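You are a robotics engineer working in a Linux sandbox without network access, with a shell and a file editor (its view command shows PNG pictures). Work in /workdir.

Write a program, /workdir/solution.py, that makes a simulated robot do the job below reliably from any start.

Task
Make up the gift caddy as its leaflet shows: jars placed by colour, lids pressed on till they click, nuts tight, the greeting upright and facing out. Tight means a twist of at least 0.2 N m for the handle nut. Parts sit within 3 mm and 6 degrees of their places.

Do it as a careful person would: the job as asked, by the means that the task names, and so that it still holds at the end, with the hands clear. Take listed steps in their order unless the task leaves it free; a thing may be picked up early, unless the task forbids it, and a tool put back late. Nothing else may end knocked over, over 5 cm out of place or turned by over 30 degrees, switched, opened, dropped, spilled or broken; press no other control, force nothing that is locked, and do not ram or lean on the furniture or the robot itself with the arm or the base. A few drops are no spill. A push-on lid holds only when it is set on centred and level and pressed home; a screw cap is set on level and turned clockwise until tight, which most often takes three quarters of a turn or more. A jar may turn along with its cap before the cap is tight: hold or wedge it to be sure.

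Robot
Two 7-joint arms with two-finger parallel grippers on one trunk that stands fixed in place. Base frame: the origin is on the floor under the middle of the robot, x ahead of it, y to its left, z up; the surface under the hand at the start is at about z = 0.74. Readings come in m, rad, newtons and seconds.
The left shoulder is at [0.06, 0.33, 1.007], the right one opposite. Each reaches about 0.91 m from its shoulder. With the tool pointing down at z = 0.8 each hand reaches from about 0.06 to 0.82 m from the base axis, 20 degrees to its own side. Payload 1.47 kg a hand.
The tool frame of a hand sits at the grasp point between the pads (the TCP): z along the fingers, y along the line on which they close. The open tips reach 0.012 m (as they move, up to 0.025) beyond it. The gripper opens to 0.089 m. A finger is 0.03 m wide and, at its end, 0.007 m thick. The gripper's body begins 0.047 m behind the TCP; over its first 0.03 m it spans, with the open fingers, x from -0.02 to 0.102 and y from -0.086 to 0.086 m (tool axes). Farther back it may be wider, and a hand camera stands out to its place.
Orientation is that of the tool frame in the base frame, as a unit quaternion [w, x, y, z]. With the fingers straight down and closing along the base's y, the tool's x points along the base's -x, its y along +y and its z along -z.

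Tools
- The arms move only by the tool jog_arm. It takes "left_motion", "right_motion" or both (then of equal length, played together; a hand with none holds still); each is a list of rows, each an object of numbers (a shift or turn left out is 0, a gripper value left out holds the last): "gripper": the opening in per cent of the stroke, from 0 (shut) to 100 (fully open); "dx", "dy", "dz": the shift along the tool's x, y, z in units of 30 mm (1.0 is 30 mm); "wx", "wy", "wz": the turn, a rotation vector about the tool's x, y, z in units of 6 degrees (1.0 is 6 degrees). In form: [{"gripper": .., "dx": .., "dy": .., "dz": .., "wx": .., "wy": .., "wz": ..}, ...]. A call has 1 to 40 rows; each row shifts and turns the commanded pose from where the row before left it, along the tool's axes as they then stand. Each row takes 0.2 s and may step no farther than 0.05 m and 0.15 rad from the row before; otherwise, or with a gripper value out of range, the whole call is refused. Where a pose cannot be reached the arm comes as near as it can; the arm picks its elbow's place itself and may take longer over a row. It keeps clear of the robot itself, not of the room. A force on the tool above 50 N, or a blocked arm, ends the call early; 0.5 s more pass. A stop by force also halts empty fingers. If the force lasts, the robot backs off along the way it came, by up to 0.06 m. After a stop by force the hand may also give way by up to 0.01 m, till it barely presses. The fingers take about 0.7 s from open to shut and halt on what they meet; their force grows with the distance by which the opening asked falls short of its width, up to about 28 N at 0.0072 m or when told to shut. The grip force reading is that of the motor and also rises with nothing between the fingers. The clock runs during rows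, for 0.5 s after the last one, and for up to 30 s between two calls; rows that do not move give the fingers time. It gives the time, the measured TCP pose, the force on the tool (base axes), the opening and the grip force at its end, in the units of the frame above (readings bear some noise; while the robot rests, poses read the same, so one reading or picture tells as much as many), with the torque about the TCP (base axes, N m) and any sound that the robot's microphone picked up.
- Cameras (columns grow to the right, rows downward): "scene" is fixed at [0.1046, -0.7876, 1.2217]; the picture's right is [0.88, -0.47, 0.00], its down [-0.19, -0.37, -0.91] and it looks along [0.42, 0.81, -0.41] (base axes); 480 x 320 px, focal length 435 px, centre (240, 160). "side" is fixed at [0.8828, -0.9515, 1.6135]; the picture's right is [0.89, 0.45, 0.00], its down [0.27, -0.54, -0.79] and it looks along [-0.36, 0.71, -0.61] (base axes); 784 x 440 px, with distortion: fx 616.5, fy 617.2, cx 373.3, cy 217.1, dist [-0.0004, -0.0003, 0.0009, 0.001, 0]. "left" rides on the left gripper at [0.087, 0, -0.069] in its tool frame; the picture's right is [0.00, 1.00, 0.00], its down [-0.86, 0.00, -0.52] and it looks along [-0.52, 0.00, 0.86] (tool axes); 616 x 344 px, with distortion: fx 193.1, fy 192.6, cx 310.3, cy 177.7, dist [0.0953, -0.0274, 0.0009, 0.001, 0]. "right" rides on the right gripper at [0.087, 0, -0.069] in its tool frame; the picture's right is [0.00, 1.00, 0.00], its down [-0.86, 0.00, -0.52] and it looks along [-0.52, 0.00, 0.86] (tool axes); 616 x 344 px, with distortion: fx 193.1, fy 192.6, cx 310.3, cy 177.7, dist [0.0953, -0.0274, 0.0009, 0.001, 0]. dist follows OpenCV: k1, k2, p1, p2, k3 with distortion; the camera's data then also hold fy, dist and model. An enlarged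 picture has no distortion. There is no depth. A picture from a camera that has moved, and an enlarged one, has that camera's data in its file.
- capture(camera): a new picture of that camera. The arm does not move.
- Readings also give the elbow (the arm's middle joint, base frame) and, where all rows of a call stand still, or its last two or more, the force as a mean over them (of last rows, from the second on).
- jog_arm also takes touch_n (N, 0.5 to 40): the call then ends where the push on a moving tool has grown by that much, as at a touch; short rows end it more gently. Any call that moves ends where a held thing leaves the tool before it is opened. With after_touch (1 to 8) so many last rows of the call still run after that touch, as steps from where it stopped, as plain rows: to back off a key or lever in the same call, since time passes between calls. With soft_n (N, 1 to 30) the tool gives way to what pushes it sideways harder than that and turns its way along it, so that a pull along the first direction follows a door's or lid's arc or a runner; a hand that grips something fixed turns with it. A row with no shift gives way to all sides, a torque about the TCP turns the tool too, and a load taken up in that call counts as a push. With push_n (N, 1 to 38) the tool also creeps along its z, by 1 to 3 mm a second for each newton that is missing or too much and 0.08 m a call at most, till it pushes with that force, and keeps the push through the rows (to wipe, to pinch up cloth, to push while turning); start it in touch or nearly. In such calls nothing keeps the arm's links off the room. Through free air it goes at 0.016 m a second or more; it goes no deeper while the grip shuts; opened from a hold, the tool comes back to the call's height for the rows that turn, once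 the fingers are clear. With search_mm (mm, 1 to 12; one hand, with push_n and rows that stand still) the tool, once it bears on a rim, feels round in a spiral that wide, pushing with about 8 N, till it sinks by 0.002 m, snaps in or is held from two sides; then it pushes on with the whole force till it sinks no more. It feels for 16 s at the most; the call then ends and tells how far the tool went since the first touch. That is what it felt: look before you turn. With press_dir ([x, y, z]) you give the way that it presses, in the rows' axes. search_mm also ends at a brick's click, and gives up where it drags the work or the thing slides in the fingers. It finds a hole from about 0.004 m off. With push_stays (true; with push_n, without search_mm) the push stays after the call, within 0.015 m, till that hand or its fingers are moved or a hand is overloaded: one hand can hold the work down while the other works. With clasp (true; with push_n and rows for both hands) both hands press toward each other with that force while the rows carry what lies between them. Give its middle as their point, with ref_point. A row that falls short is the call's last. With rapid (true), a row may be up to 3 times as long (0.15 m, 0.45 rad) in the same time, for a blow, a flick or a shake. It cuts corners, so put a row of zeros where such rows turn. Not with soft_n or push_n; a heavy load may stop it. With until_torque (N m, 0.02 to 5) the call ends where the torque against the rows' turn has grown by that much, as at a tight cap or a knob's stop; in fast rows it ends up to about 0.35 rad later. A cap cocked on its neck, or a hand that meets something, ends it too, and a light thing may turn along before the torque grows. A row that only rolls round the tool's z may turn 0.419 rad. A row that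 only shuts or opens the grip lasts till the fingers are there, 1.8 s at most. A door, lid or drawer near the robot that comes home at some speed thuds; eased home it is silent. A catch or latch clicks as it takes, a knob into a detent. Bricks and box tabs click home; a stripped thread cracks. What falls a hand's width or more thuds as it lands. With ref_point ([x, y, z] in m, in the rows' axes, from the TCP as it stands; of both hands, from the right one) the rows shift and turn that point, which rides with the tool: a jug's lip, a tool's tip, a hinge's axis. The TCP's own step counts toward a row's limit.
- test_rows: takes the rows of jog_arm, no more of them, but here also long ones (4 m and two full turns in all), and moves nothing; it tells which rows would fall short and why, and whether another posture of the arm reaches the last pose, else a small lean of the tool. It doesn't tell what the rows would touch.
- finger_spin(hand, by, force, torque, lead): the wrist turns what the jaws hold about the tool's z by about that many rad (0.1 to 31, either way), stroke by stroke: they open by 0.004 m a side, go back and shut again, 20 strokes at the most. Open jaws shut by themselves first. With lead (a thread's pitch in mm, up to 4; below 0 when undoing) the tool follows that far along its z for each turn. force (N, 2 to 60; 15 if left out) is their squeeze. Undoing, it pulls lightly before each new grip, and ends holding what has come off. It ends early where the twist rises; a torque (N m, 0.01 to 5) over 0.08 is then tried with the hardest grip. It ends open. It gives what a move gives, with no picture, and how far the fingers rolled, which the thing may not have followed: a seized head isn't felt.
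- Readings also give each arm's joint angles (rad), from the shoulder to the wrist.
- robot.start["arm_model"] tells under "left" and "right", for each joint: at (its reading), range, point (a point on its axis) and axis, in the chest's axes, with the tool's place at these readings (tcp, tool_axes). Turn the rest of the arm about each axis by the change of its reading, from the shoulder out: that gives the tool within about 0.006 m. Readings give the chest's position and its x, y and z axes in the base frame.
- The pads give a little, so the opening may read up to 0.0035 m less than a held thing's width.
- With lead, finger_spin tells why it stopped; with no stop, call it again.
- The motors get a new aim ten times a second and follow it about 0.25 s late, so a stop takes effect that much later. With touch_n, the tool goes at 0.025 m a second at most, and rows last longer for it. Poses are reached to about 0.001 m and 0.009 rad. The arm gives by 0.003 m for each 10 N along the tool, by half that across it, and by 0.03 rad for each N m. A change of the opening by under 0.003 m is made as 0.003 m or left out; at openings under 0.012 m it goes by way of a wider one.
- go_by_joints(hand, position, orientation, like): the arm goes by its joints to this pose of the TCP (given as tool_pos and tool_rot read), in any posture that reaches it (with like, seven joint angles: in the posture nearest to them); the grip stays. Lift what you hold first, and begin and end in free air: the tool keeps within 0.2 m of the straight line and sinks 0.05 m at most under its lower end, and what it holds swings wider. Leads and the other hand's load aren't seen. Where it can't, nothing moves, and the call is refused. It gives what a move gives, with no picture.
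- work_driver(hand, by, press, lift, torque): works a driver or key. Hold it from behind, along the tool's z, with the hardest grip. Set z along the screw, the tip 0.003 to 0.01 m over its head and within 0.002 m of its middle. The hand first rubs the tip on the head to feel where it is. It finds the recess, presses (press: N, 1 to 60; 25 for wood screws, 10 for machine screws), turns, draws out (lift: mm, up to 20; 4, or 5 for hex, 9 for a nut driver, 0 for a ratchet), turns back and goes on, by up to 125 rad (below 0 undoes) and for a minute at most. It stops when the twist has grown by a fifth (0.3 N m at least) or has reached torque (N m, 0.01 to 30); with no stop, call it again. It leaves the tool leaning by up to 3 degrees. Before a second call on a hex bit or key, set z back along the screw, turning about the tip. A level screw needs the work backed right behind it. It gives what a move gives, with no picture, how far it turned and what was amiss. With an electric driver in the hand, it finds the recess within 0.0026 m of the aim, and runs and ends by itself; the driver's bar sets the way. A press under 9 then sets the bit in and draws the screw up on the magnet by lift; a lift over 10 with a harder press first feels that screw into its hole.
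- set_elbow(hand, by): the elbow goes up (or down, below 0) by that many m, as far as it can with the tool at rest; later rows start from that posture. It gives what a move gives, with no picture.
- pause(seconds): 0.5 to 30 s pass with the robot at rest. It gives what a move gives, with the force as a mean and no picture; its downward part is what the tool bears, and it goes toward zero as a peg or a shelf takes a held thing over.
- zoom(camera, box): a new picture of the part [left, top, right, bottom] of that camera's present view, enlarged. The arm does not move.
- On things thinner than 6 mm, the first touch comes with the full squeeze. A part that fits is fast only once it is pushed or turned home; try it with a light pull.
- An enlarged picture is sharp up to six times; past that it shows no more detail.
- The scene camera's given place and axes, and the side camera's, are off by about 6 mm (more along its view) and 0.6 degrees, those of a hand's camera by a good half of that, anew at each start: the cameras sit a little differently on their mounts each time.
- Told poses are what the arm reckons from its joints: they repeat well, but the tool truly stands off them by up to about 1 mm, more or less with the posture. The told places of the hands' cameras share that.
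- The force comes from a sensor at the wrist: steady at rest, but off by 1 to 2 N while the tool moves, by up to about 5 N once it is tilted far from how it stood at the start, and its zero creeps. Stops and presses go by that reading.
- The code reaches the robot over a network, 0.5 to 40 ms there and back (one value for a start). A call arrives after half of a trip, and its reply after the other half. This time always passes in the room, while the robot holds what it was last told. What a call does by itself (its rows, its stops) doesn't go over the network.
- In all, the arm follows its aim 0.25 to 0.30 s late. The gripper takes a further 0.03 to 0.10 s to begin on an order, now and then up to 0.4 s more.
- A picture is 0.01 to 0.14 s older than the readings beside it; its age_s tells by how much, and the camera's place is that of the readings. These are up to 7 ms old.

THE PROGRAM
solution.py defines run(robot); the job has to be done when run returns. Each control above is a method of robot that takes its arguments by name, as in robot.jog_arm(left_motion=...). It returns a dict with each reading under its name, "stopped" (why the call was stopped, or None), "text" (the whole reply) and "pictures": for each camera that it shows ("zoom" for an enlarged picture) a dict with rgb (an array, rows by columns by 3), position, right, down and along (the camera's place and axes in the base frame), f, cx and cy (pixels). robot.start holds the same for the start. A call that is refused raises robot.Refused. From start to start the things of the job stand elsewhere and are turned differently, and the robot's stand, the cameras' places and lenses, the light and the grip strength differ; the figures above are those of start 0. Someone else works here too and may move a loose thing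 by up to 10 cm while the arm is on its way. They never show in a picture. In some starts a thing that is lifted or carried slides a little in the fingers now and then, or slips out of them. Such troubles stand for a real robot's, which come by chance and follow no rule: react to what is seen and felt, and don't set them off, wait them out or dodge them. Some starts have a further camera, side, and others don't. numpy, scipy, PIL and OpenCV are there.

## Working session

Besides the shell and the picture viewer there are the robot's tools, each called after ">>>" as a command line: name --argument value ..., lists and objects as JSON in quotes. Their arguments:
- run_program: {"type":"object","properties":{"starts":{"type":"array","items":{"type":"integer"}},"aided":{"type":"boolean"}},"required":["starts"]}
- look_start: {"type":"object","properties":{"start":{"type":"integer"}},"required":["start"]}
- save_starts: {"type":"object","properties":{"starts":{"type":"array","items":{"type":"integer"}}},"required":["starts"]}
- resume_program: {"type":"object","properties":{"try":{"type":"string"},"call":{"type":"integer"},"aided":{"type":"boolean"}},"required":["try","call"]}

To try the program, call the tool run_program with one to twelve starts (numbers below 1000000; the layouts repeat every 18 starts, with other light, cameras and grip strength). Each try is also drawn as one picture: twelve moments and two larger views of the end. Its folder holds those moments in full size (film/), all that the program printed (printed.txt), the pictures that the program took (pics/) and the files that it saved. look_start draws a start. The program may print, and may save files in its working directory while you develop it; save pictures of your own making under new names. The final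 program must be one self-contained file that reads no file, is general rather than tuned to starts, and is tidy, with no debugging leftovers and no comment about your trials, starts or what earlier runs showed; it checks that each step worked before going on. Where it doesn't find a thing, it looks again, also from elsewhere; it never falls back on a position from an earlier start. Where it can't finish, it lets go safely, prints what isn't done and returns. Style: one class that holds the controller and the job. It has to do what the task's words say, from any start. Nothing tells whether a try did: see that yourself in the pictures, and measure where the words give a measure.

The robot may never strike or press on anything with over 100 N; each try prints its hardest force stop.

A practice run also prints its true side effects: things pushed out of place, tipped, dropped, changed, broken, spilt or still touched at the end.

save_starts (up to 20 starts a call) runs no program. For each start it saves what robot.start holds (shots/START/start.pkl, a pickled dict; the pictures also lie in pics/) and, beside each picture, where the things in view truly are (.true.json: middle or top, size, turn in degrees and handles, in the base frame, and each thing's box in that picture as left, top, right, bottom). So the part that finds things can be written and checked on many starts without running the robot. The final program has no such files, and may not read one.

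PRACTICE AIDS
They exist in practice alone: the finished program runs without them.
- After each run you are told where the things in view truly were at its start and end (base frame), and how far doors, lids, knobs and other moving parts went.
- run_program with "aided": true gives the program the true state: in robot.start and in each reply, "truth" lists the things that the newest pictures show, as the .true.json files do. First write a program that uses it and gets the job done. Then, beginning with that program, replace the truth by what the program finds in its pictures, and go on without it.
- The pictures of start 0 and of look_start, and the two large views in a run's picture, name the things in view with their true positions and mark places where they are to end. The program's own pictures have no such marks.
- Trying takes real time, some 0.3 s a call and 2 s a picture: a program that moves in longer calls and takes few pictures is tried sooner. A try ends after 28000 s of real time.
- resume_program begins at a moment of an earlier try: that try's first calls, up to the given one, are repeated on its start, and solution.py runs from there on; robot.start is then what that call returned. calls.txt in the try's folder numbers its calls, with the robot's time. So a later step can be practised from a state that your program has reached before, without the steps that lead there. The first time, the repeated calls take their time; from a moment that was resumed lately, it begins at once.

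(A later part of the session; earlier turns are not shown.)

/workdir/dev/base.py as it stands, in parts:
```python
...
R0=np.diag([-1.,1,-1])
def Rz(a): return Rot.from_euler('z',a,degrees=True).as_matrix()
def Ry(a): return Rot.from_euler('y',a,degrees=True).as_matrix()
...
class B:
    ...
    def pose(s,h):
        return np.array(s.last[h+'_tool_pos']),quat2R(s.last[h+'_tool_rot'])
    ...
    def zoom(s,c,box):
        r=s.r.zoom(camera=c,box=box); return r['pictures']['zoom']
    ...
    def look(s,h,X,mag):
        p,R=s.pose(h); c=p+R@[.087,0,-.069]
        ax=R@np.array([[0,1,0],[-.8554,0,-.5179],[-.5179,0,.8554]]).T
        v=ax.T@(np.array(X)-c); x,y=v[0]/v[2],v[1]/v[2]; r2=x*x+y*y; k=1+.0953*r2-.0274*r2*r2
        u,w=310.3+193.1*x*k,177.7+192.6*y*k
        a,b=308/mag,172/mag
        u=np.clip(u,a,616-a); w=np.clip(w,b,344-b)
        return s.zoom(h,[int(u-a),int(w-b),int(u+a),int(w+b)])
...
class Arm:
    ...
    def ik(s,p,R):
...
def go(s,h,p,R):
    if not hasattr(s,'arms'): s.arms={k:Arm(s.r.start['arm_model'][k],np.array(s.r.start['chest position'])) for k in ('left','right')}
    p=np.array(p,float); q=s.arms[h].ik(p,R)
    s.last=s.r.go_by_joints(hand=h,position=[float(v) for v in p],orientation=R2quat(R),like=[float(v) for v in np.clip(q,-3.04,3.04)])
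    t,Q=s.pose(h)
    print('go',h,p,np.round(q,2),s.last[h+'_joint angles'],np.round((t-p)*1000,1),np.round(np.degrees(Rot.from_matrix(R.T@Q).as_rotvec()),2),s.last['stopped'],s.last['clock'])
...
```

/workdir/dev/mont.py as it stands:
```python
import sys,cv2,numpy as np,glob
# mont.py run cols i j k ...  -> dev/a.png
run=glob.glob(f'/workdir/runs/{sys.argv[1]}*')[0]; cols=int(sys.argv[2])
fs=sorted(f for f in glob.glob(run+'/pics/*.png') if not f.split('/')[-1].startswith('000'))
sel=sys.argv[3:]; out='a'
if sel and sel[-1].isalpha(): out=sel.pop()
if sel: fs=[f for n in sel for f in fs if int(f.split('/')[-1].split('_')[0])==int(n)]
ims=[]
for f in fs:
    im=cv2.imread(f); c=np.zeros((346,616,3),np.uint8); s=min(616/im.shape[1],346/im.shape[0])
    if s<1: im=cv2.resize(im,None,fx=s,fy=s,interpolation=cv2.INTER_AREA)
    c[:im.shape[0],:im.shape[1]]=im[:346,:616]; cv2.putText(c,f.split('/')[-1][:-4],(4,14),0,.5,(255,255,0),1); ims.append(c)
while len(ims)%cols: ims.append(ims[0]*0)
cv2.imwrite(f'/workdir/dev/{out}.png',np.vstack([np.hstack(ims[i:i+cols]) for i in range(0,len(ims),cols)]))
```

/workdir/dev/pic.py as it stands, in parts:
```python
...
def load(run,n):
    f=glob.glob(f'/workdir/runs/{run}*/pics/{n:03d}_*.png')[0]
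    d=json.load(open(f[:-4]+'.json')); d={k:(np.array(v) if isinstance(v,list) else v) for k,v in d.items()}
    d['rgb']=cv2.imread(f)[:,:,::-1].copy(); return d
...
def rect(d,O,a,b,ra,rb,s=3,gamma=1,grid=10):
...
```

View /workdir/dev/a.png

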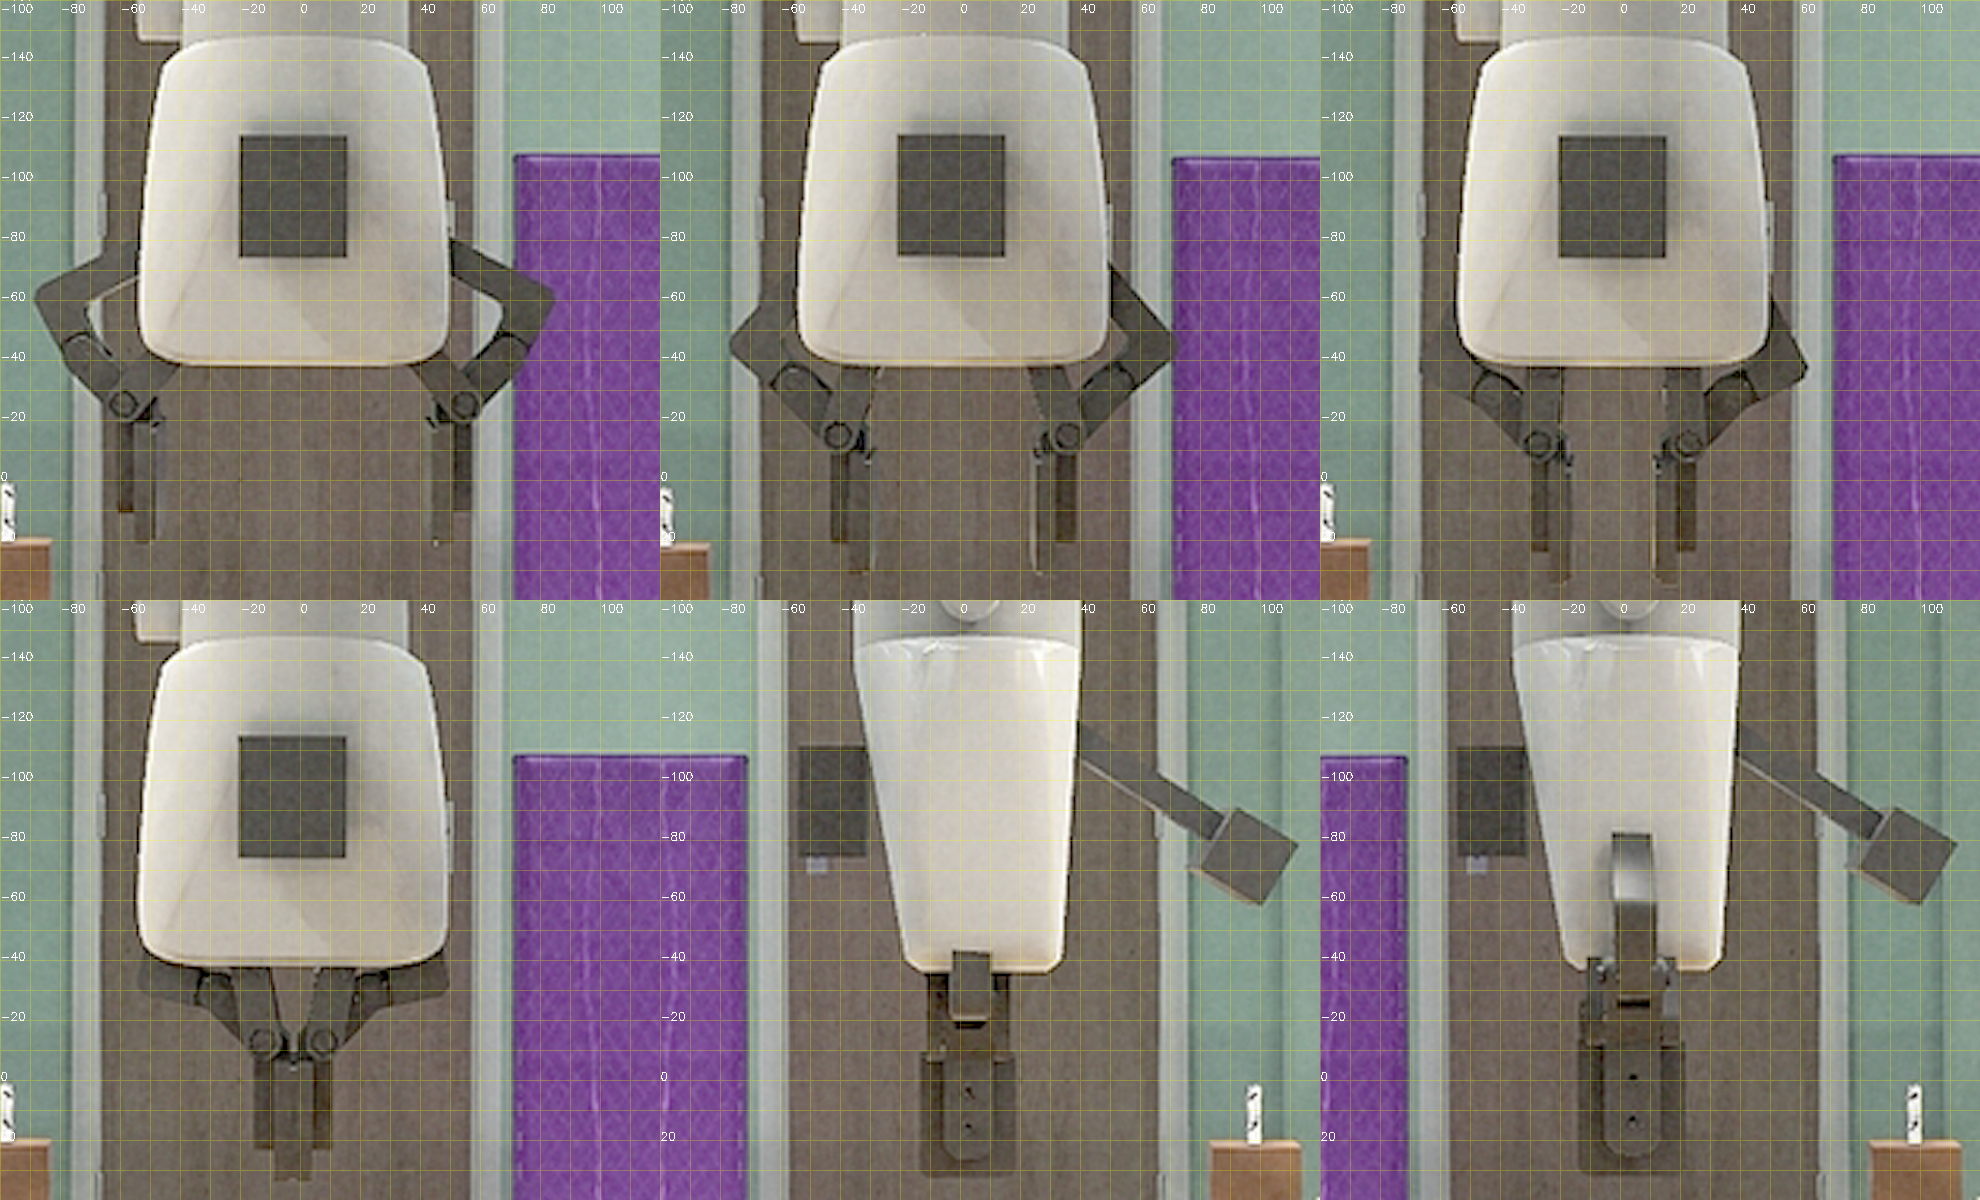

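```bash
cd /workdir
cat >> dev/base.py <<'E'
def view2(s,h,X,d,yaw,pitch,mag):
    R=Rz(yaw)@Ry(pitch)@R0
    c=np.array(X)-d*(R@[-.5179,0,.8554]); p=c-R@[.087,0,-.069]
    q=s.arms[h].ik(p,R)
    if q is None or abs(q[6])>3: print('skip',h,yaw,pitch); return
    s.go(h,p,R); z=s.look(h,X,mag); t,Q=s.pose(h)
    s.log.append([h,t.tolist(),Q.tolist(),z['position'].tolist(),z['right'].tolist(),z['down'].tolist(),z['along'].tolist(),s.last[h+'_joint angles']]); return z
B.view2=view2
E
cat dev/base.py > solution.py; cat >> solution.py <<'E'
import time,json,io,contextlib
def run(robot):
  b=B(robot); b.log=[]
  with contextlib.redirect_stdout(io.StringIO()):
    b.go('left',[0.35,0.42,1.05],Rz(90)@R0)
    C=[.52,.02,.79]
    for yaw,pitch in ((0,0),(0,20),(60,10),(90,0),(90,25),(140,10),(180,5),(180,30),(-130,15),(-90,0),(-90,28),(-45,10)):
        b.view2('right',C,.30,yaw,pitch,2)
    b.view2('right',[.49,-.22,.77],.22,0,-20,3)
    b.view2('right',[.62,-.24,.77],.22,0,-15,2.2)
    b.view2('right',[.55,-.23,.77],.25,90,30,2)
    b.view2('right',[.415,-.18,.774],.2,0,-15,4)
    b.view2('right',[.415,-.18,.774],.2,90,25,4)
    b.view2('right',[.345,-.208,.76],.2,90,-20,6)
    b.view2('right',[.375,.02,.76],.25,-90,28,1.5)
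    b.view2('right',[.375,.02,.76],.25,0,25,2)
    b.go('right',[0.35,-0.35,1.05],Rz(-90)@R0)
    for yaw,pitch in ((0,0),(0,20),(60,10),(90,0),(90,25),(140,10),(180,5),(180,30),(-130,15),(-90,0),(-90,28),(-45,10)):
        b.view2('left',C,.30,yaw,pitch,2)
    b.view2('left',[.538,.355,.785],.2,-90,-30,4)
    b.view2('left',[.538,.355,.785],.2,-90,31,4)
    b.view2('left',[.453,.355,.76],.2,-90,-25,4)
    b.view2('left',[.733,.359,.765],.25,-90,15,4)
  json.dump(b.log,open('log.json','w'))
E
```

```text
(no output)
```

>>> run_program --starts '[0]'

```text
start 0: the program ran to its end; ended at 90 s after 74 calls; force stops 0; side effects: none; picture: runs/006_start0/film.png
truly, at the start (base frame, m): gift caddy middle [0.52, 0.02, 0.825], turned -90.0 degrees; long divider middle [0.62, -0.24, 0.77], turned -90.0 degrees; short divider middle [0.555, -0.22, 0.77], turned -90.0 degrees; short divider middle [0.49, -0.22, 0.77], turned -90.0 degrees; plain roll jar middle [0.538, 0.269, 0.782], turned -90.0 degrees; plain roll jar middle [0.733, 0.359, 0.765], turned -95.0 degrees; seaweed roll jar middle [0.623, 0.183, 0.782], turned -90.0 degrees; seaweed roll jar middle [0.538, 0.355, 0.782], turned -90.0 degrees; chilli roll jar middle [0.542, 0.195, 0.782], turned 23.0 degrees; chilli roll jar middle [0.64, 0.278, 0.782], turned -62.0 degrees; carrying bar middle [0.375, 0.02, 0.758], turned -90.0 degrees; greeting plaque middle [0.415, -0.18, 0.774], turned -90.0 degrees; handle nut middle [0.345, -0.208, 0.759], turned 56.0 degrees; handle nut middle [0.338, -0.298, 0.759], turned -81.0 degrees; jar lid middle [0.368, 0.269, 0.759], turned -90.0 degrees; jar lid middle [0.453, 0.355, 0.759], turned -90.0 degrees
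truly, at the end (base frame, m): gift caddy middle [0.52, 0.02, 0.825], turned -90.0 degrees; long divider middle [0.62, -0.24, 0.77], turned -90.0 degrees; short divider middle [0.555, -0.22, 0.77], turned -90.0 degrees; short divider middle [0.49, -0.22, 0.77], turned -90.0 degrees; plain roll jar middle [0.538, 0.269, 0.782], turned -90.0 degrees; plain roll jar middle [0.733, 0.359, 0.765], turned -95.0 degrees; seaweed roll jar middle [0.623, 0.183, 0.782], turned -90.0 degrees; seaweed roll jar middle [0.538, 0.355, 0.782], turned -90.0 degrees; chilli roll jar middle [0.542, 0.195, 0.782], turned 23.0 degrees; chilli roll jar middle [0.64, 0.278, 0.782], turned -62.0 degrees; carrying bar middle [0.375, 0.02, 0.758], turned -90.0 degrees; greeting plaque middle [0.415, -0.18, 0.774], turned -90.0 degrees; handle nut middle [0.345, -0.208, 0.759], turned 56.0 degrees; handle nut middle [0.338, -0.298, 0.759], turned -81.0 degrees; jar lid middle [0.368, 0.269, 0.759], turned -90.0 degrees; jar lid middle [0.453, 0.355, 0.759], turned -90.0 degrees
```

```bash
cd /workdir; ls runs/006_start0/pics/*.png | xargs -n1 basename | cut -c1-3 | tr '\n' ' '; cd dev; python3 -c "
from pic import *
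from scipy.spatial.transform import Rotation as Rot
L=json.load(open('../runs/006_start0/log.json'))
np.set_printoptions(precision=4,suppress=True,linewidth=150)
A=[]
for l in L:
    t,Q=np.array(l[1]),np.array(l[2]); A.append(np.r_[Q.T@(np.array(l[3])-t),Q.T@l[4],Q.T@l[6]])
A=np.array(A); print(len(L)); 
for h in ('left','right'):
    m=np.array([l[0]==h for l in L]); print(A[m].mean(0),A[m].std(0))
"; python3 mont.py 006 4
```

```text
000 000 000 000 003 006 009 011 013 016 018 020 023 025 027 029 032 034 037 040 043 045 048 050 054 056 058 061 063 065 068 070 072 074 077 079 081 084 086 088 36
[ 0.0865 -0.0003 -0.0687 -0.001   1.     -0.0006 -0.5172  0.0001  0.8559] [0.0006 0.0008 0.0002 0.0008 0.     0.0006 0.0007 0.0008 0.0004]
[ 0.0869 -0.0002 -0.0704 -0.0014  1.      0.0001 -0.5173 -0.0008  0.8558] [0.0009 0.0007 0.0003 0.0007 0.     0.001  0.0007 0.0009 0.0004]
```

View /workdir/dev/a.png

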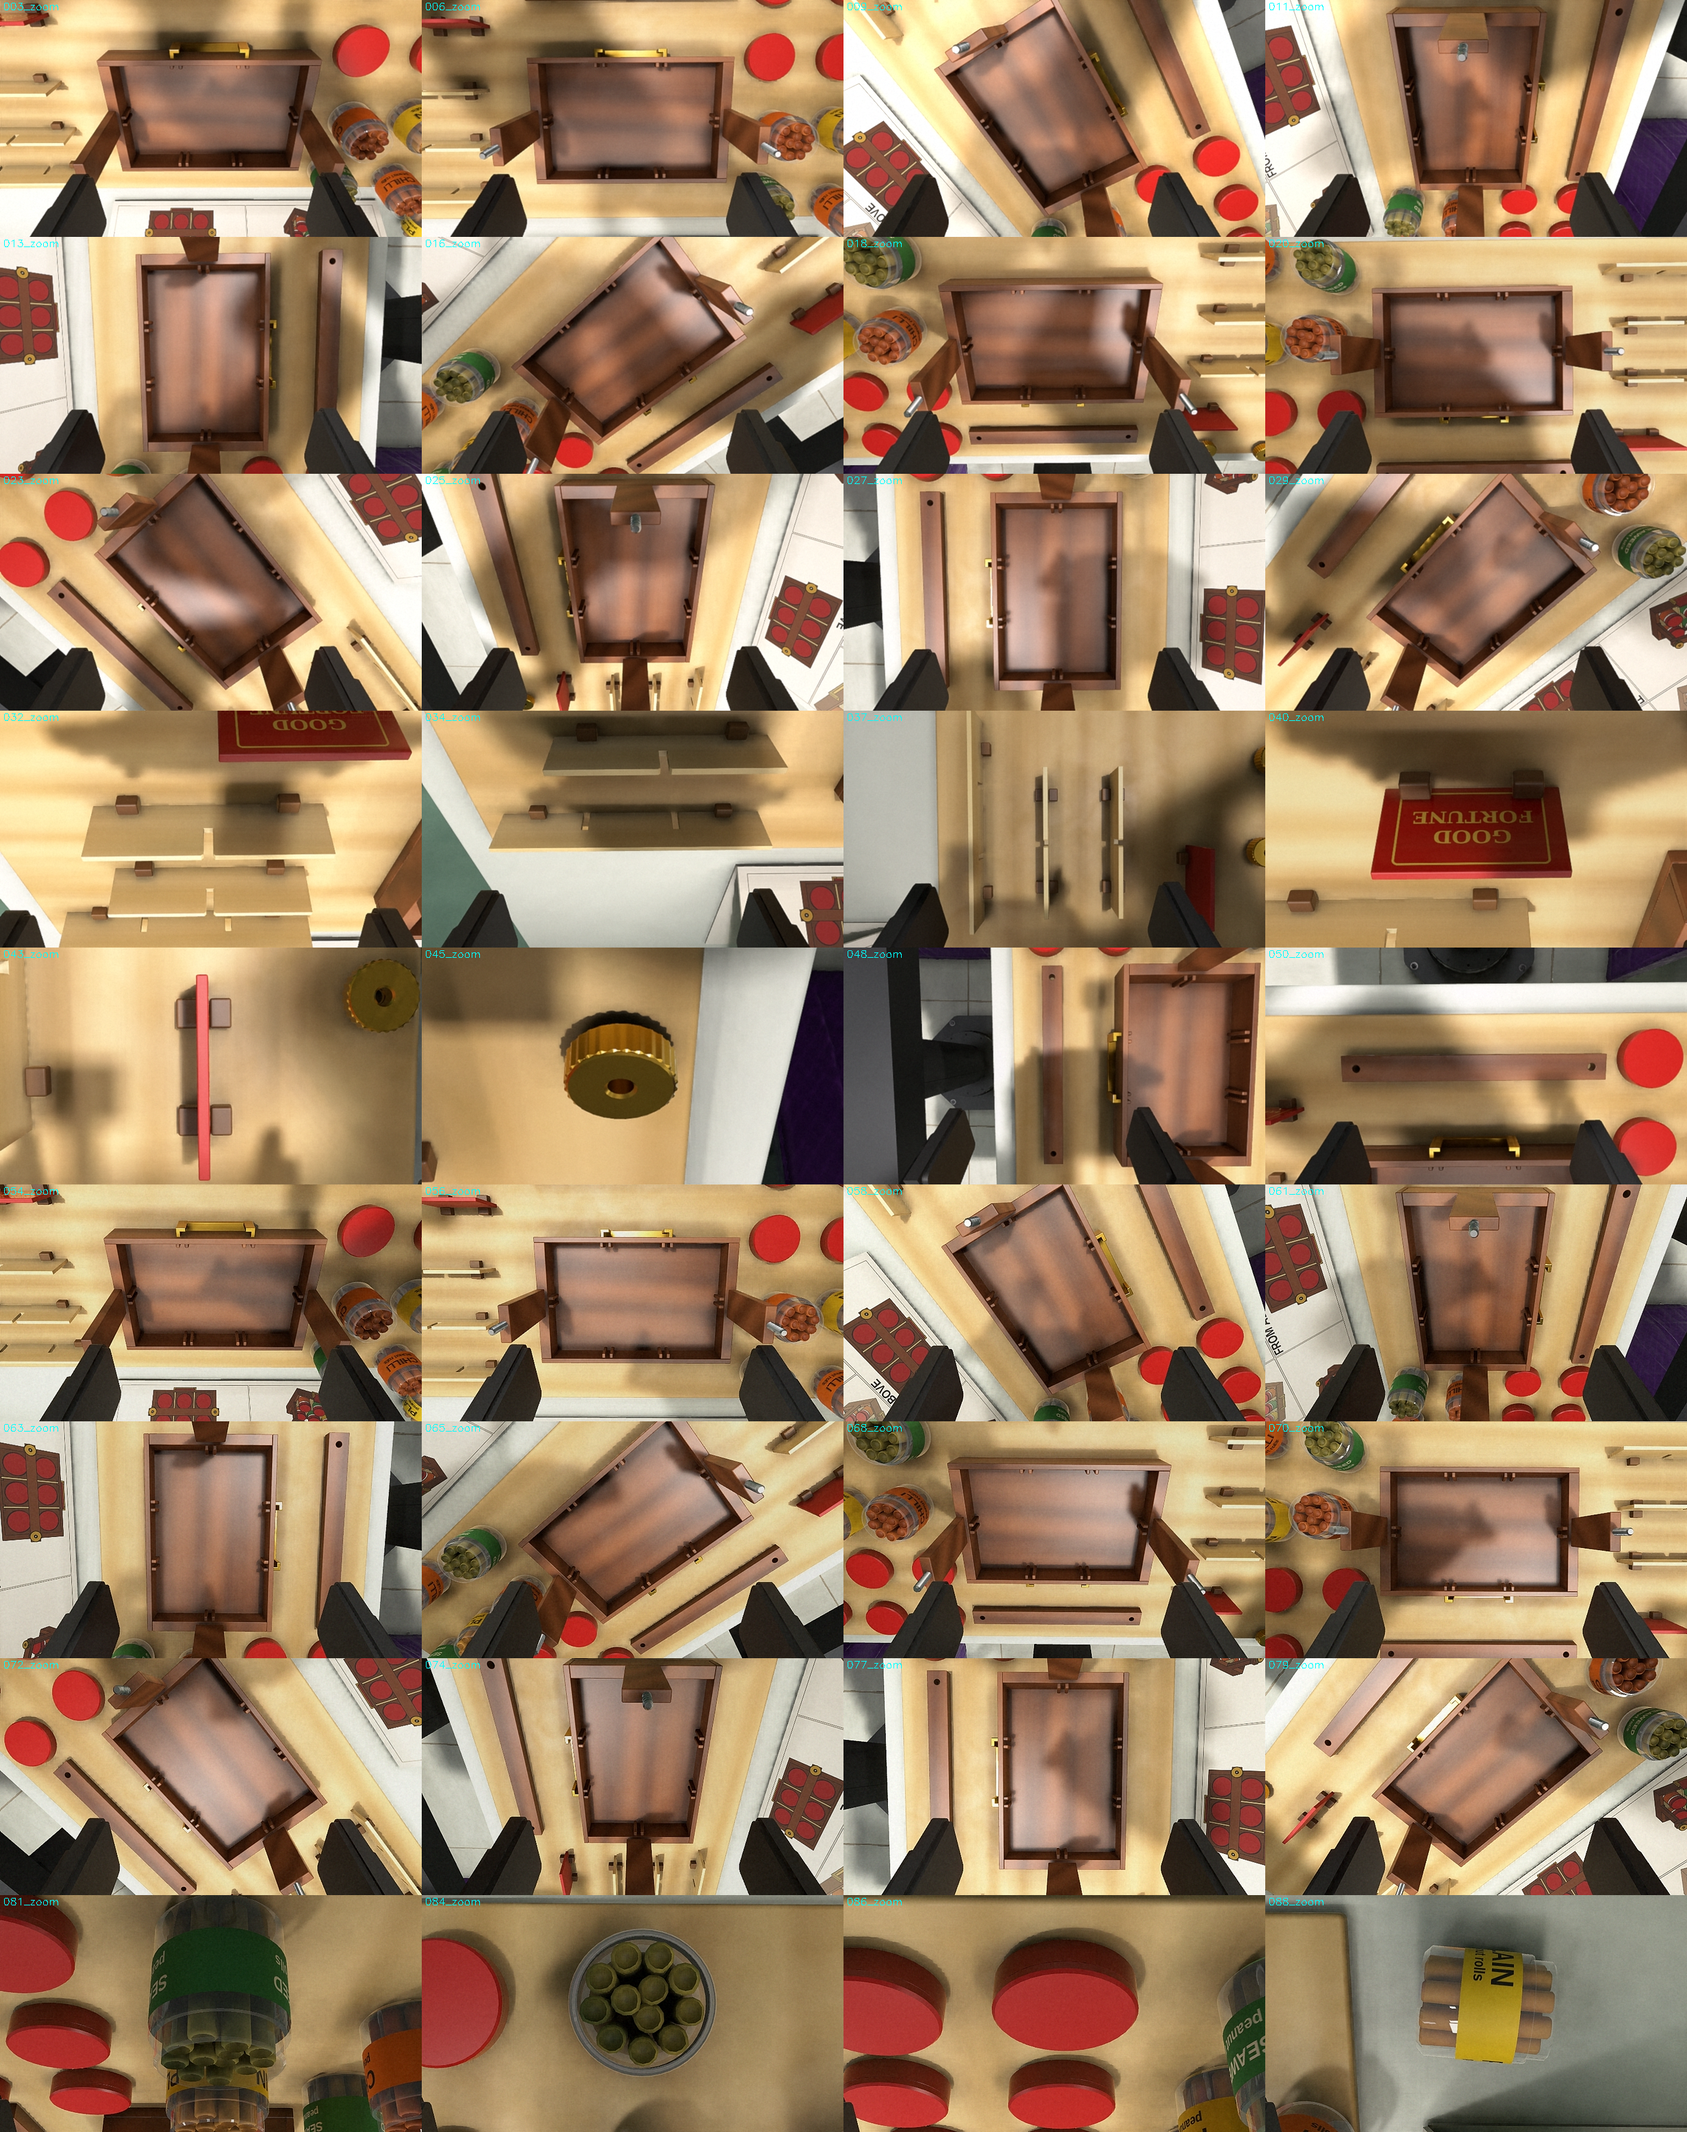

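```bash
cd /workdir/dev; python3 -c "
from pic import *
o=[rect(load('006',20),[.52,.02,.788],[0,-1,0],[-1,0,0],(-150,150),(-100,100),4,.8),
rect(load('006',3),[.52,.127,.752],[1,0,0],[0,0,-1],(-80,70),(-180,20),4,.8)]
cv2.imwrite('a.png',np.hstack(o))
"
```

```text
(no output)
```

View /workdir/dev/a.png

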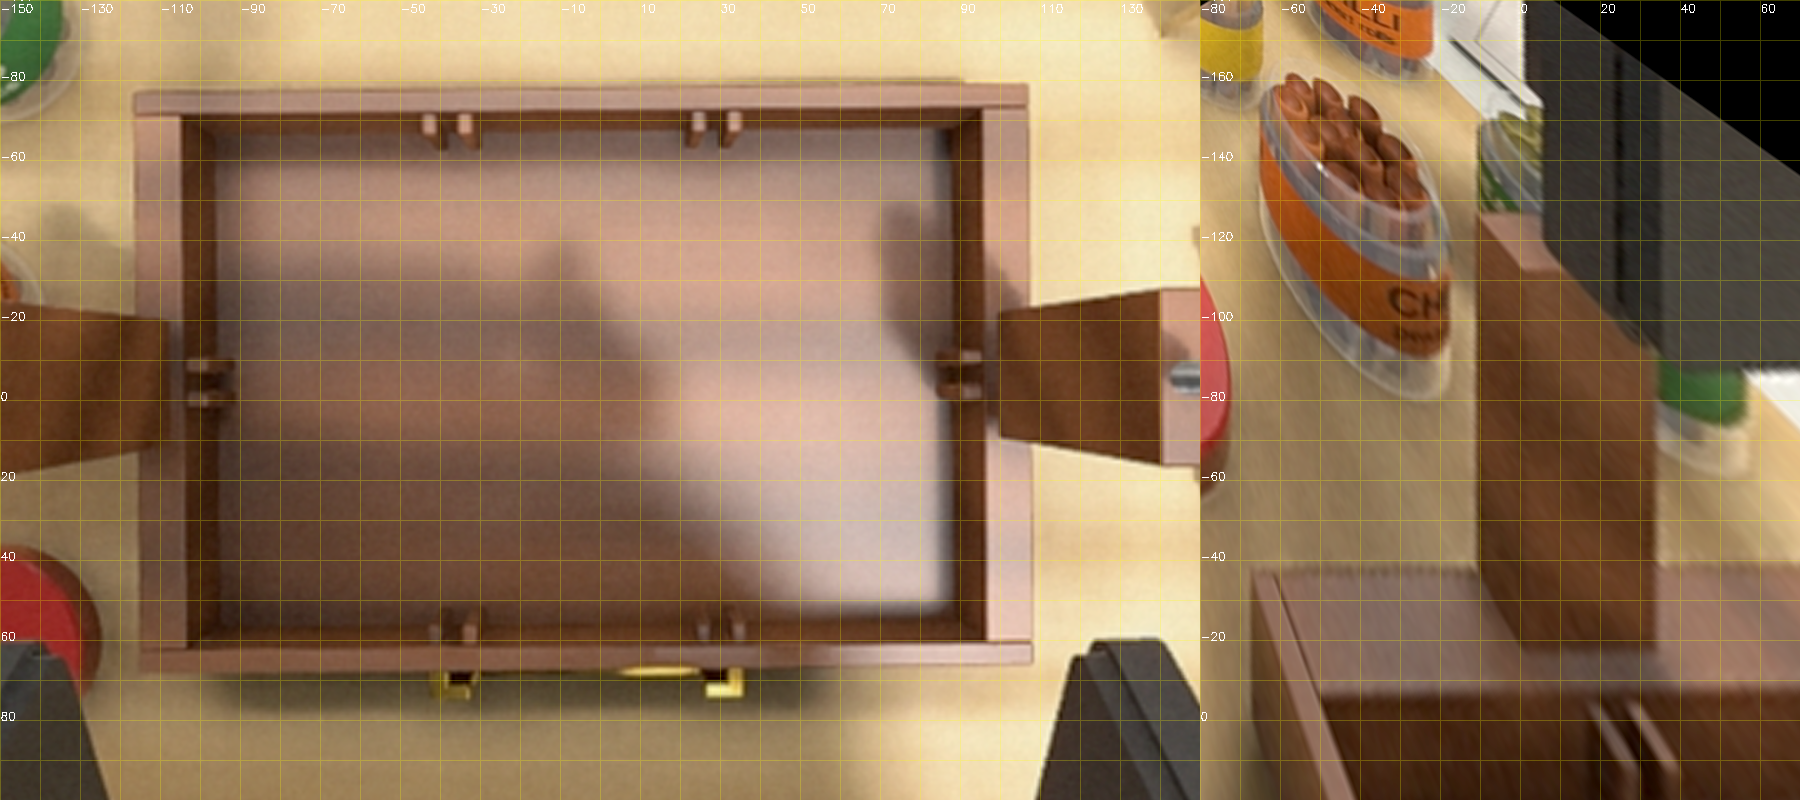

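```bash
mkdir -p /workdir/src; cd /workdir/src; cat > p1_geom.py <<'E'
"""Make up the gift caddy as its leaflet shows: dividers, jars, lids, bar, nuts and plaque.

Lengths are in metres, except in the tables of shapes, which are in millimetres.
A pose is a 4 x 4 matrix; a shape is a list of boxes and cylinders in the frame of its part.
"""
from itertools import product
from types import SimpleNamespace as Record

import cv2
import numpy as np
from scipy.spatial.transform import Rotation

MM = 0.001
UP = np.array([0.0, 0.0, 1.0])


# ---------------------------------------------------------------- poses

def turn(vector):
    return cv2.Rodrigues(np.asarray(vector, float))[0]


def turn_vector(matrix):
    return Rotation.from_matrix(matrix[:3, :3]).as_rotvec()


def pose(position=(0, 0, 0), rotation=None):
    result = np.eye(4)
    result[:3, 3] = position
    if rotation is not None:
        result[:3, :3] = rotation[:3, :3]
    return result


def spin(axis, degrees):
    """The pose that only turns about the x (0), y (1) or z (2) axis."""
    return pose(rotation=turn(np.eye(3)[axis] * np.radians(degrees)))


def inverse(frame):
    return pose(-frame[:3, :3].T @ frame[:3, 3], frame[:3, :3].T)


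def carry(frame, points):
    return np.asarray(points) @ frame[:3, :3].T + frame[:3, 3]


def nudge(six):
    return pose(six[:3], turn(six[3:]))


def lifted(frame, height):
    return pose(UP * height) @ frame


def unit(vector):
    return vector / np.maximum(np.linalg.norm(vector, axis=-1, keepdims=True), 1e-12)


def heading(frame):
    return np.degrees(np.arctan2(frame[1, 0], frame[0, 0]))


def lean(frame):
    return np.degrees(np.arccos(np.clip(frame[2, 2], -1, 1)))


def blend(a, b, share):
    return pose(a[:3, 3] + share * (b[:3, 3] - a[:3, 3]),
                a[:3, :3] @ turn(share * turn_vector(inverse(a) @ b)))


# ---------------------------------------------------------------- shapes

def box(x, y, z):
    """A box between the given limits (mm) along each axis."""
    limits = np.array([x, y, z], float) * MM
    return Record(round=False, centre=limits.mean(1), half=np.abs(limits[:, 1] - limits[:, 0]) / 2)


def cylinder(radius, z, x=0.0, y=0.0):
    """An upright cylinder (mm)."""
    solid = box((x - radius, x + radius), (y - radius, y + radius), z)
    solid.round = True
    return solid


def distance_to(shape, points):
    """Signed distance from each point to the shape."""
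    result = np.full(points.shape[:-1], np.inf)
    for solid in shape:
        off = points - solid.centre
        out = np.abs(off) - solid.half
        if solid.round:
            out = np.stack([np.hypot(off[..., 0], off[..., 1]) - solid.half[0], out[..., 2]], -1)
        result = np.minimum(result, np.linalg.norm(np.maximum(out, 0), axis=-1) + np.minimum(out.max(-1), 0))
    return result


def hides(shape, points, eye):
    """Which points the shape hides from the eye (both in the shape's frame)."""
    ray = eye - points
    ray[np.abs(ray) < 1e-9] = 1e-9
    hidden = np.zeros(len(points), bool)
    for solid in shape:
        off, half = points - solid.centre, solid.half - 0.1 * MM
        a, b = (-half - off) / ray, (half - off) / ray
        near, far = np.minimum(a, b).max(1), np.maximum(a, b).min(1)
        if solid.round:
            square = (ray[:, :2] ** 2).sum(1)
            middle = -(off[:, :2] * ray[:, :2]).sum(1) / square
            spread = middle ** 2 - ((off[:, :2] ** 2).sum(1) - half[0] ** 2) / square
            root = np.sqrt(np.maximum(spread, 0))
            near, far = np.maximum(near, middle - root), np.minimum(far, middle + root)
        hidden |= (near < far) & (far > 0) & (near < 1)
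    return hidden


def sharp_edges(shape, step):
    """Points along the shape's outer edges, and the edges' directions."""
    points, tangents, first, second = [], [], [], []
    for solid in shape:
        if solid.round:
            angle = np.linspace(0, 2 * np.pi, max(16, int(2 * np.pi * solid.half[0] / step)), endpoint=False)
            outward = np.stack([np.cos(angle), np.sin(angle), 0 * angle], 1)
            for side in (-1, 1):
                points.append(solid.centre + outward * solid.half[0] + side * solid.half[2] * UP)
                tangents.append(np.cross(UP, outward))
                first.append(outward)
                second.append(np.tile(side * UP, (len(angle), 1)))
            continue
        for axis, s, t in product(range(3), (-1, 1), (-1, 1)):
            along, a, b = np.roll(np.eye(3), -axis, 0)
            count = max(1, int(2 * solid.half[axis] / step))
            share = (np.arange(count)[:, None] + 0.5) / count * 2 - 1
            points.append(solid.centre + (share * along + s * a + t * b) * solid.half)
            for table, row in ((tangents, along), (first, s * a), (second, t * b)):
                table.append(np.tile(row, (count, 1)))
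    points, tangents, first, second = map(np.vstack, (points, tangents, first, second))
    free = np.ones(len(points), bool)
    for s, t in ((1, 1), (1, -1), (-1, 1)):
        free &= distance_to(shape, points + 0.2 * MM * (s * first + t * second)) > 0
    return points[free], tangents[free]


def outline(shape, eye, step):
    """Points along the sides of the shape's cylinders as the eye sees them."""
    points = [np.zeros((0, 3))]
    for solid in shape:
        off = eye - solid.centre
        reach = np.hypot(off[0], off[1])
        if solid.round and reach > 1.2 * solid.half[0]:
            count = max(1, int(2 * solid.half[2] / step))
            heights = ((np.arange(count)[:, None] + 0.5) / count * 2 - 1) * solid.half[2]
            for side in (-1, 1):
                angle = np.arctan2(off[1], off[0]) + side * np.arccos(solid.half[0] / reach)
                points.append(solid.centre + solid.half[0] * np.array([np.cos(angle), np.sin(angle), 0]) + heights * UP)
    points = np.vstack(points)
    return points, np.tile(UP, (len(points), 1))


E
cat > p3_fit.py <<'E'
# ---------------------------------------------------------------- fitting shapes to pictures

def project(view, points):
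    """Pixel places of points that are given in the camera's frame."""
    return points[..., :2] / np.maximum(points[..., 2:], 0.01) * view.f + view.centre


def sample(image, pixels):
    flat = pixels.reshape(-1, 2).astype(np.float32)
    padded = np.resize(flat, (len(flat) // 1000 + 1, 1000, 2))
    values = cv2.remap(image, padded, None, cv2.INTER_LINEAR, borderMode=cv2.BORDER_REPLICATE)
    return values.reshape(-1, *image.shape[2:])[:len(flat)].reshape(*pixels.shape[:-1], *image.shape[2:])


def in_frame(view, pixels, margin=4):
    return ((pixels > margin) & (pixels < np.array(view.rgb.shape[1::-1]) - 1 - margin)).all(-1)


def unhidden(view, points, others):
    """Which points (base frame) lie in the picture with neither the hand nor the other things before them."""
    local = carry(inverse(view.camera), points)
    seen = in_frame(view, project(view, local)) & (local[:, 2] > 0.02)
    for shape, frame in [(view.hand_shape, view.tool), *others]:
        back = inverse(frame)
        seen[seen] = ~hides(shape, carry(back, points[seen]), carry(back, view.camera[:3, 3]))
    return seen


def visible_edges(model, frame, view, others):
    """The model's edge points and their directions, as far as the view shows them."""
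    eye = carry(inverse(frame), view.camera[:3, 3])
    sides = outline(model.drawn, eye, model.step)
    points, tangents = (np.vstack(pair) for pair in zip(model.edges, sides))
    seen = ~hides(model.drawn, points, eye)
    seen &= np.linalg.norm(np.cross(unit(eye - points), tangents), axis=1) > 0.15
    seen[seen] = unhidden(view, carry(frame, points[seen]), others)
    return points[seen], tangents[seen]


def edge_normals(view, to_camera, points, tangents):
    pixels = project(view, carry(to_camera, points))
    along = unit(project(view, carry(to_camera, points + 0.1 * MM * tangents)) - pixels)
    return pixels, along[..., ::-1] * (1, -1)


def nearest_edges(view, pixels, normals, reach):
    """For each pixel, how far along its normal the picture's edge lies, and how clear that is (0 to 1)."""
    steps = np.arange(-np.ceil(2 * reach) - 2, np.ceil(2 * reach) + 2.1, 0.5)
    line = pixels[:, None] + normals[:, None] * steps[:, None]
    along = normals[:, None, ::-1] * (-1, 1)
    profile = sum(sample(view.tone, line + shift * along) for shift in (-1.5, 0, 1.5)) / 3
    slope = np.linalg.norm(profile[:, 2:] - profile[:, :-2], axis=2)
    before, middle, after = slope[:, :-2], slope[:, 1:-1], slope[:, 2:]
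    steps = steps[2:-2]
    clear = np.clip(middle / (middle + 4 * view.grain) * 1.25 - 0.25, 0, 1)
    best = ((middle >= before) & (middle > after)) * np.sqrt(middle) * clear * np.exp(-0.5 * (steps / reach) ** 2)
    at = np.arange(len(pixels)), best.argmax(1)
    fine = 0.25 * (after[at] - before[at]) / np.maximum(2 * middle[at] - before[at] - after[at], 1e-6)
    return steps[at[1]] + np.clip(fine, -0.5, 0.5), clear[at] * (best[at] > 0)


def fit_edges(sightings, placed, spread, reaches):
    """Adjust some figures till the models' edges lie on the pictures' edges.

    sightings: (view, model, other things) for each picture; placed(figures) gives for each of them the poses
    of the camera and of the model. The figures start at zero and are expected within `spread` of it.
    Returns the figures and, for each sighting, the share of the model's edges that were found.
    """
    spread = np.asarray(spread, float)
    figures = np.zeros(len(spread))
    for reach in reaches:
        marks = []
        for (view, model, others), (camera, frame) in zip(sightings, placed(figures)):
            view = Record(**{**vars(view), "camera": camera})
            points, tangents = visible_edges(model, frame, view, others)
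            pixels, normals = edge_normals(view, inverse(camera) @ frame, points, tangents)
            offsets, clear = nearest_edges(view, pixels, normals, reach)
            marks.append(Record(view=view, points=points, normals=normals, clear=clear,
                                goals=pixels + normals * offsets[:, None]))

        def misses(values):
            return [((project(m.view, carry(inverse(camera) @ frame, m.points)) - m.goals) * m.normals).sum(1)
                    for m, (camera, frame) in zip(marks, placed(values))]

        miss = np.concatenate(misses(figures))
        clear = np.concatenate([m.clear for m in marks])
        slopes = np.stack([(np.concatenate(misses(figures + 1e-5 * row)) - miss) / 1e-5
                           for row in np.eye(len(spread))], 1)
        change = np.zeros(len(spread))
        for scale in np.geomspace(reach, max(0.4, reach / 4), 6):
            weight = 0.25 * clear / (1 + ((miss + slopes @ change) / scale) ** 2) ** 2 / scale ** 2
            change = -np.linalg.solve((slopes.T * weight) @ slopes + np.diag(spread ** -2.0),
                                      (slopes.T * weight) @ miss + figures / spread ** 2)
        figures = figures + change
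    found = [float(np.mean((np.abs(miss) < 1.0) & (m.clear > 0.25))) if len(miss) >= 10 else 0.0
             for m, miss in zip(marks, misses(figures))]
    return figures, found


E
cat > /workdir/dev/v.py <<'E'
import sys,json,glob
exec(open('/workdir/src/p1_geom.py').read()); exec(open('/workdir/src/p3_fit.py').read())
import pic
np.set_printoptions(precision=4,suppress=True,linewidth=170)
FING=[box((-19,19),(40,60),(-60,15)),box((-19,19),(-60,-40),(-60,15))]
MOUNT=pose([.087,0,-.069],np.array([[0,1,0],[-.8558,0,-.5173],[-.5173,0,.8558]]).T)
def mkview(run,n,tool=None):
    d=pic.load(run,n)
    cam=pose(d['position'],Rotation.from_matrix(np.array([d['right'],d['down'],d['along']]).T).as_matrix())
    tone=cv2.GaussianBlur(np.sqrt(d['rgb'].astype(np.float32)/255+.02),(0,0),.7)
    g=np.linalg.norm(tone[:,1:]-tone[:,:-1],axis=2)
    return Record(rgb=d['rgb'],tone=tone,grain=max(np.median(g),.002),f=d['f'],centre=np.array([d['cx'],d['cy']])-.5,camera=cam,tool=cam@inverse(MOUNT) if tool is None else tool,hand_shape=FING)
def model(shape,step=.003): return Record(drawn=shape,edges=sharp_edges(shape,step),step=step)
def draw(view,items,s=2):
    im=cv2.resize(view.rgb[:,:,::-1],None,fx=s,fy=s,interpolation=cv2.INTER_CUBIC)
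    for m,T in items:
        P,_=visible_edges(m,T,view,[])
        for u,v in (project(view,carry(inverse(view.camera)@T,P))+.5)*s-.5: cv2.circle(im,(int(u*16),int(v*16)),14,(0,255,0),-1,cv2.LINE_AA,4)
    return im
E
cat > /workdir/dev/cad.py <<'E'
from v import *
import time
L=json.load(open('../runs/006_start0/log.json'))
ns=[int(f.split('/')[-1][:3]) for f in sorted(glob.glob('../runs/006_start0/pics/*zoom.png'))]
idx=list(range(12))+list(range(20,32))
V=[mkview('006',ns[i]) for i in idx]
D=dict(ox=73,oy=112,ix=67,iy=100,h=36,fl=6,px=15,py0=104,py1=112,ph=122,sr=3,sy=108,sh=146,rg=2.75,rw=3.5,rl=5,rh=34,ry=33.5,hx=81,hy=38,hi=29,hz0=8,hz1=12,hz=40,hs=78.5,ht=35.5)
def caddy(D):
    d=Record(**D); S=[box((-d.ox,d.ox),(-d.oy,d.oy),(0,d.fl))]
    for s in (-1,1):
        S+=[box((s*d.ix,s*d.ox),(-d.oy,d.oy),(0,d.h)),box((-d.ix,d.ix),(s*d.iy,s*d.oy),(0,d.h)),box((-d.px,d.px),(s*d.py0,s*d.py1),(d.h,d.ph)),cylinder(d.sr,(d.ph,d.sh),0,s*d.sy)]
        for t in (-1,1):
            S+=[box((t*d.rg,t*(d.rg+d.rw)),(s*(d.iy-d.rl),s*d.iy),(d.fl,d.rh))]
            for u in (-1,1): S+=[box((s*(d.ix-d.rl),s*d.ix),(u*d.ry+t*d.rg,u*d.ry+t*(d.rg+d.rw)),(d.fl,d.rh))]
        S+=[box((-d.hx,-d.hs),(s*d.hi,s*d.hy),(d.hz0,d.hz)),box((-d.hs,-d.ox),(s*d.ht,s*d.hy),(d.hz0,d.hz))]
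    S+=[box((-d.hx,-d.ox),(-d.hy,d.hy),(d.hz0,d.hz1))]
    return S
if __name__=='__main__':
    M=model(caddy(D)); C=pose([.524,.02,.752])
    t=time.time()
    for lo in (0,12):
        W=V[lo:lo+12]
        x,f=fit_edges([(v,M,[]) for v in W],lambda x:[(v.camera@nudge(x[:6]),C@nudge(x[6:])) for v in W],[.005]*3+[.01]*3+[.005,.005,1e-4,1e-4,1e-4,.002],[10,8,6,4,3,2,2,1.5])
        print(x*1000,np.round(f,2),time.time()-t)
        for v in W: v.camera=v.camera@nudge(x[:6])
        C=C@nudge(x[6:])
    cv2.imwrite('a.png',np.vstack([np.hstack([draw(V[i],[(M,C)],1.5) for i in r]) for r in ((0,5),(18,21))]))
E
cd /workdir/dev; python3 cad.py
```

```text
[ 4.4307 -2.8097  0.0938 -7.1366 -3.3859  7.1334  1.9716 -0.1062 -0.1451  0.0123 -0.0018  0.0899] [0.81 0.8  0.85 0.75 0.82 0.75 0.82 0.73 0.78 0.82 0.8  0.78] 1.0859019756317139
[-2.3672  2.2334 -2.2558 -9.1233 -3.1658 -3.4721 -1.9312 -0.2384 -0.1901  0.0079  0.0026 -2.6501] [0.82 0.82 0.84 0.73 0.81 0.77 0.82 0.77 0.71 0.74 0.79 0.84] 2.180756092071533
```

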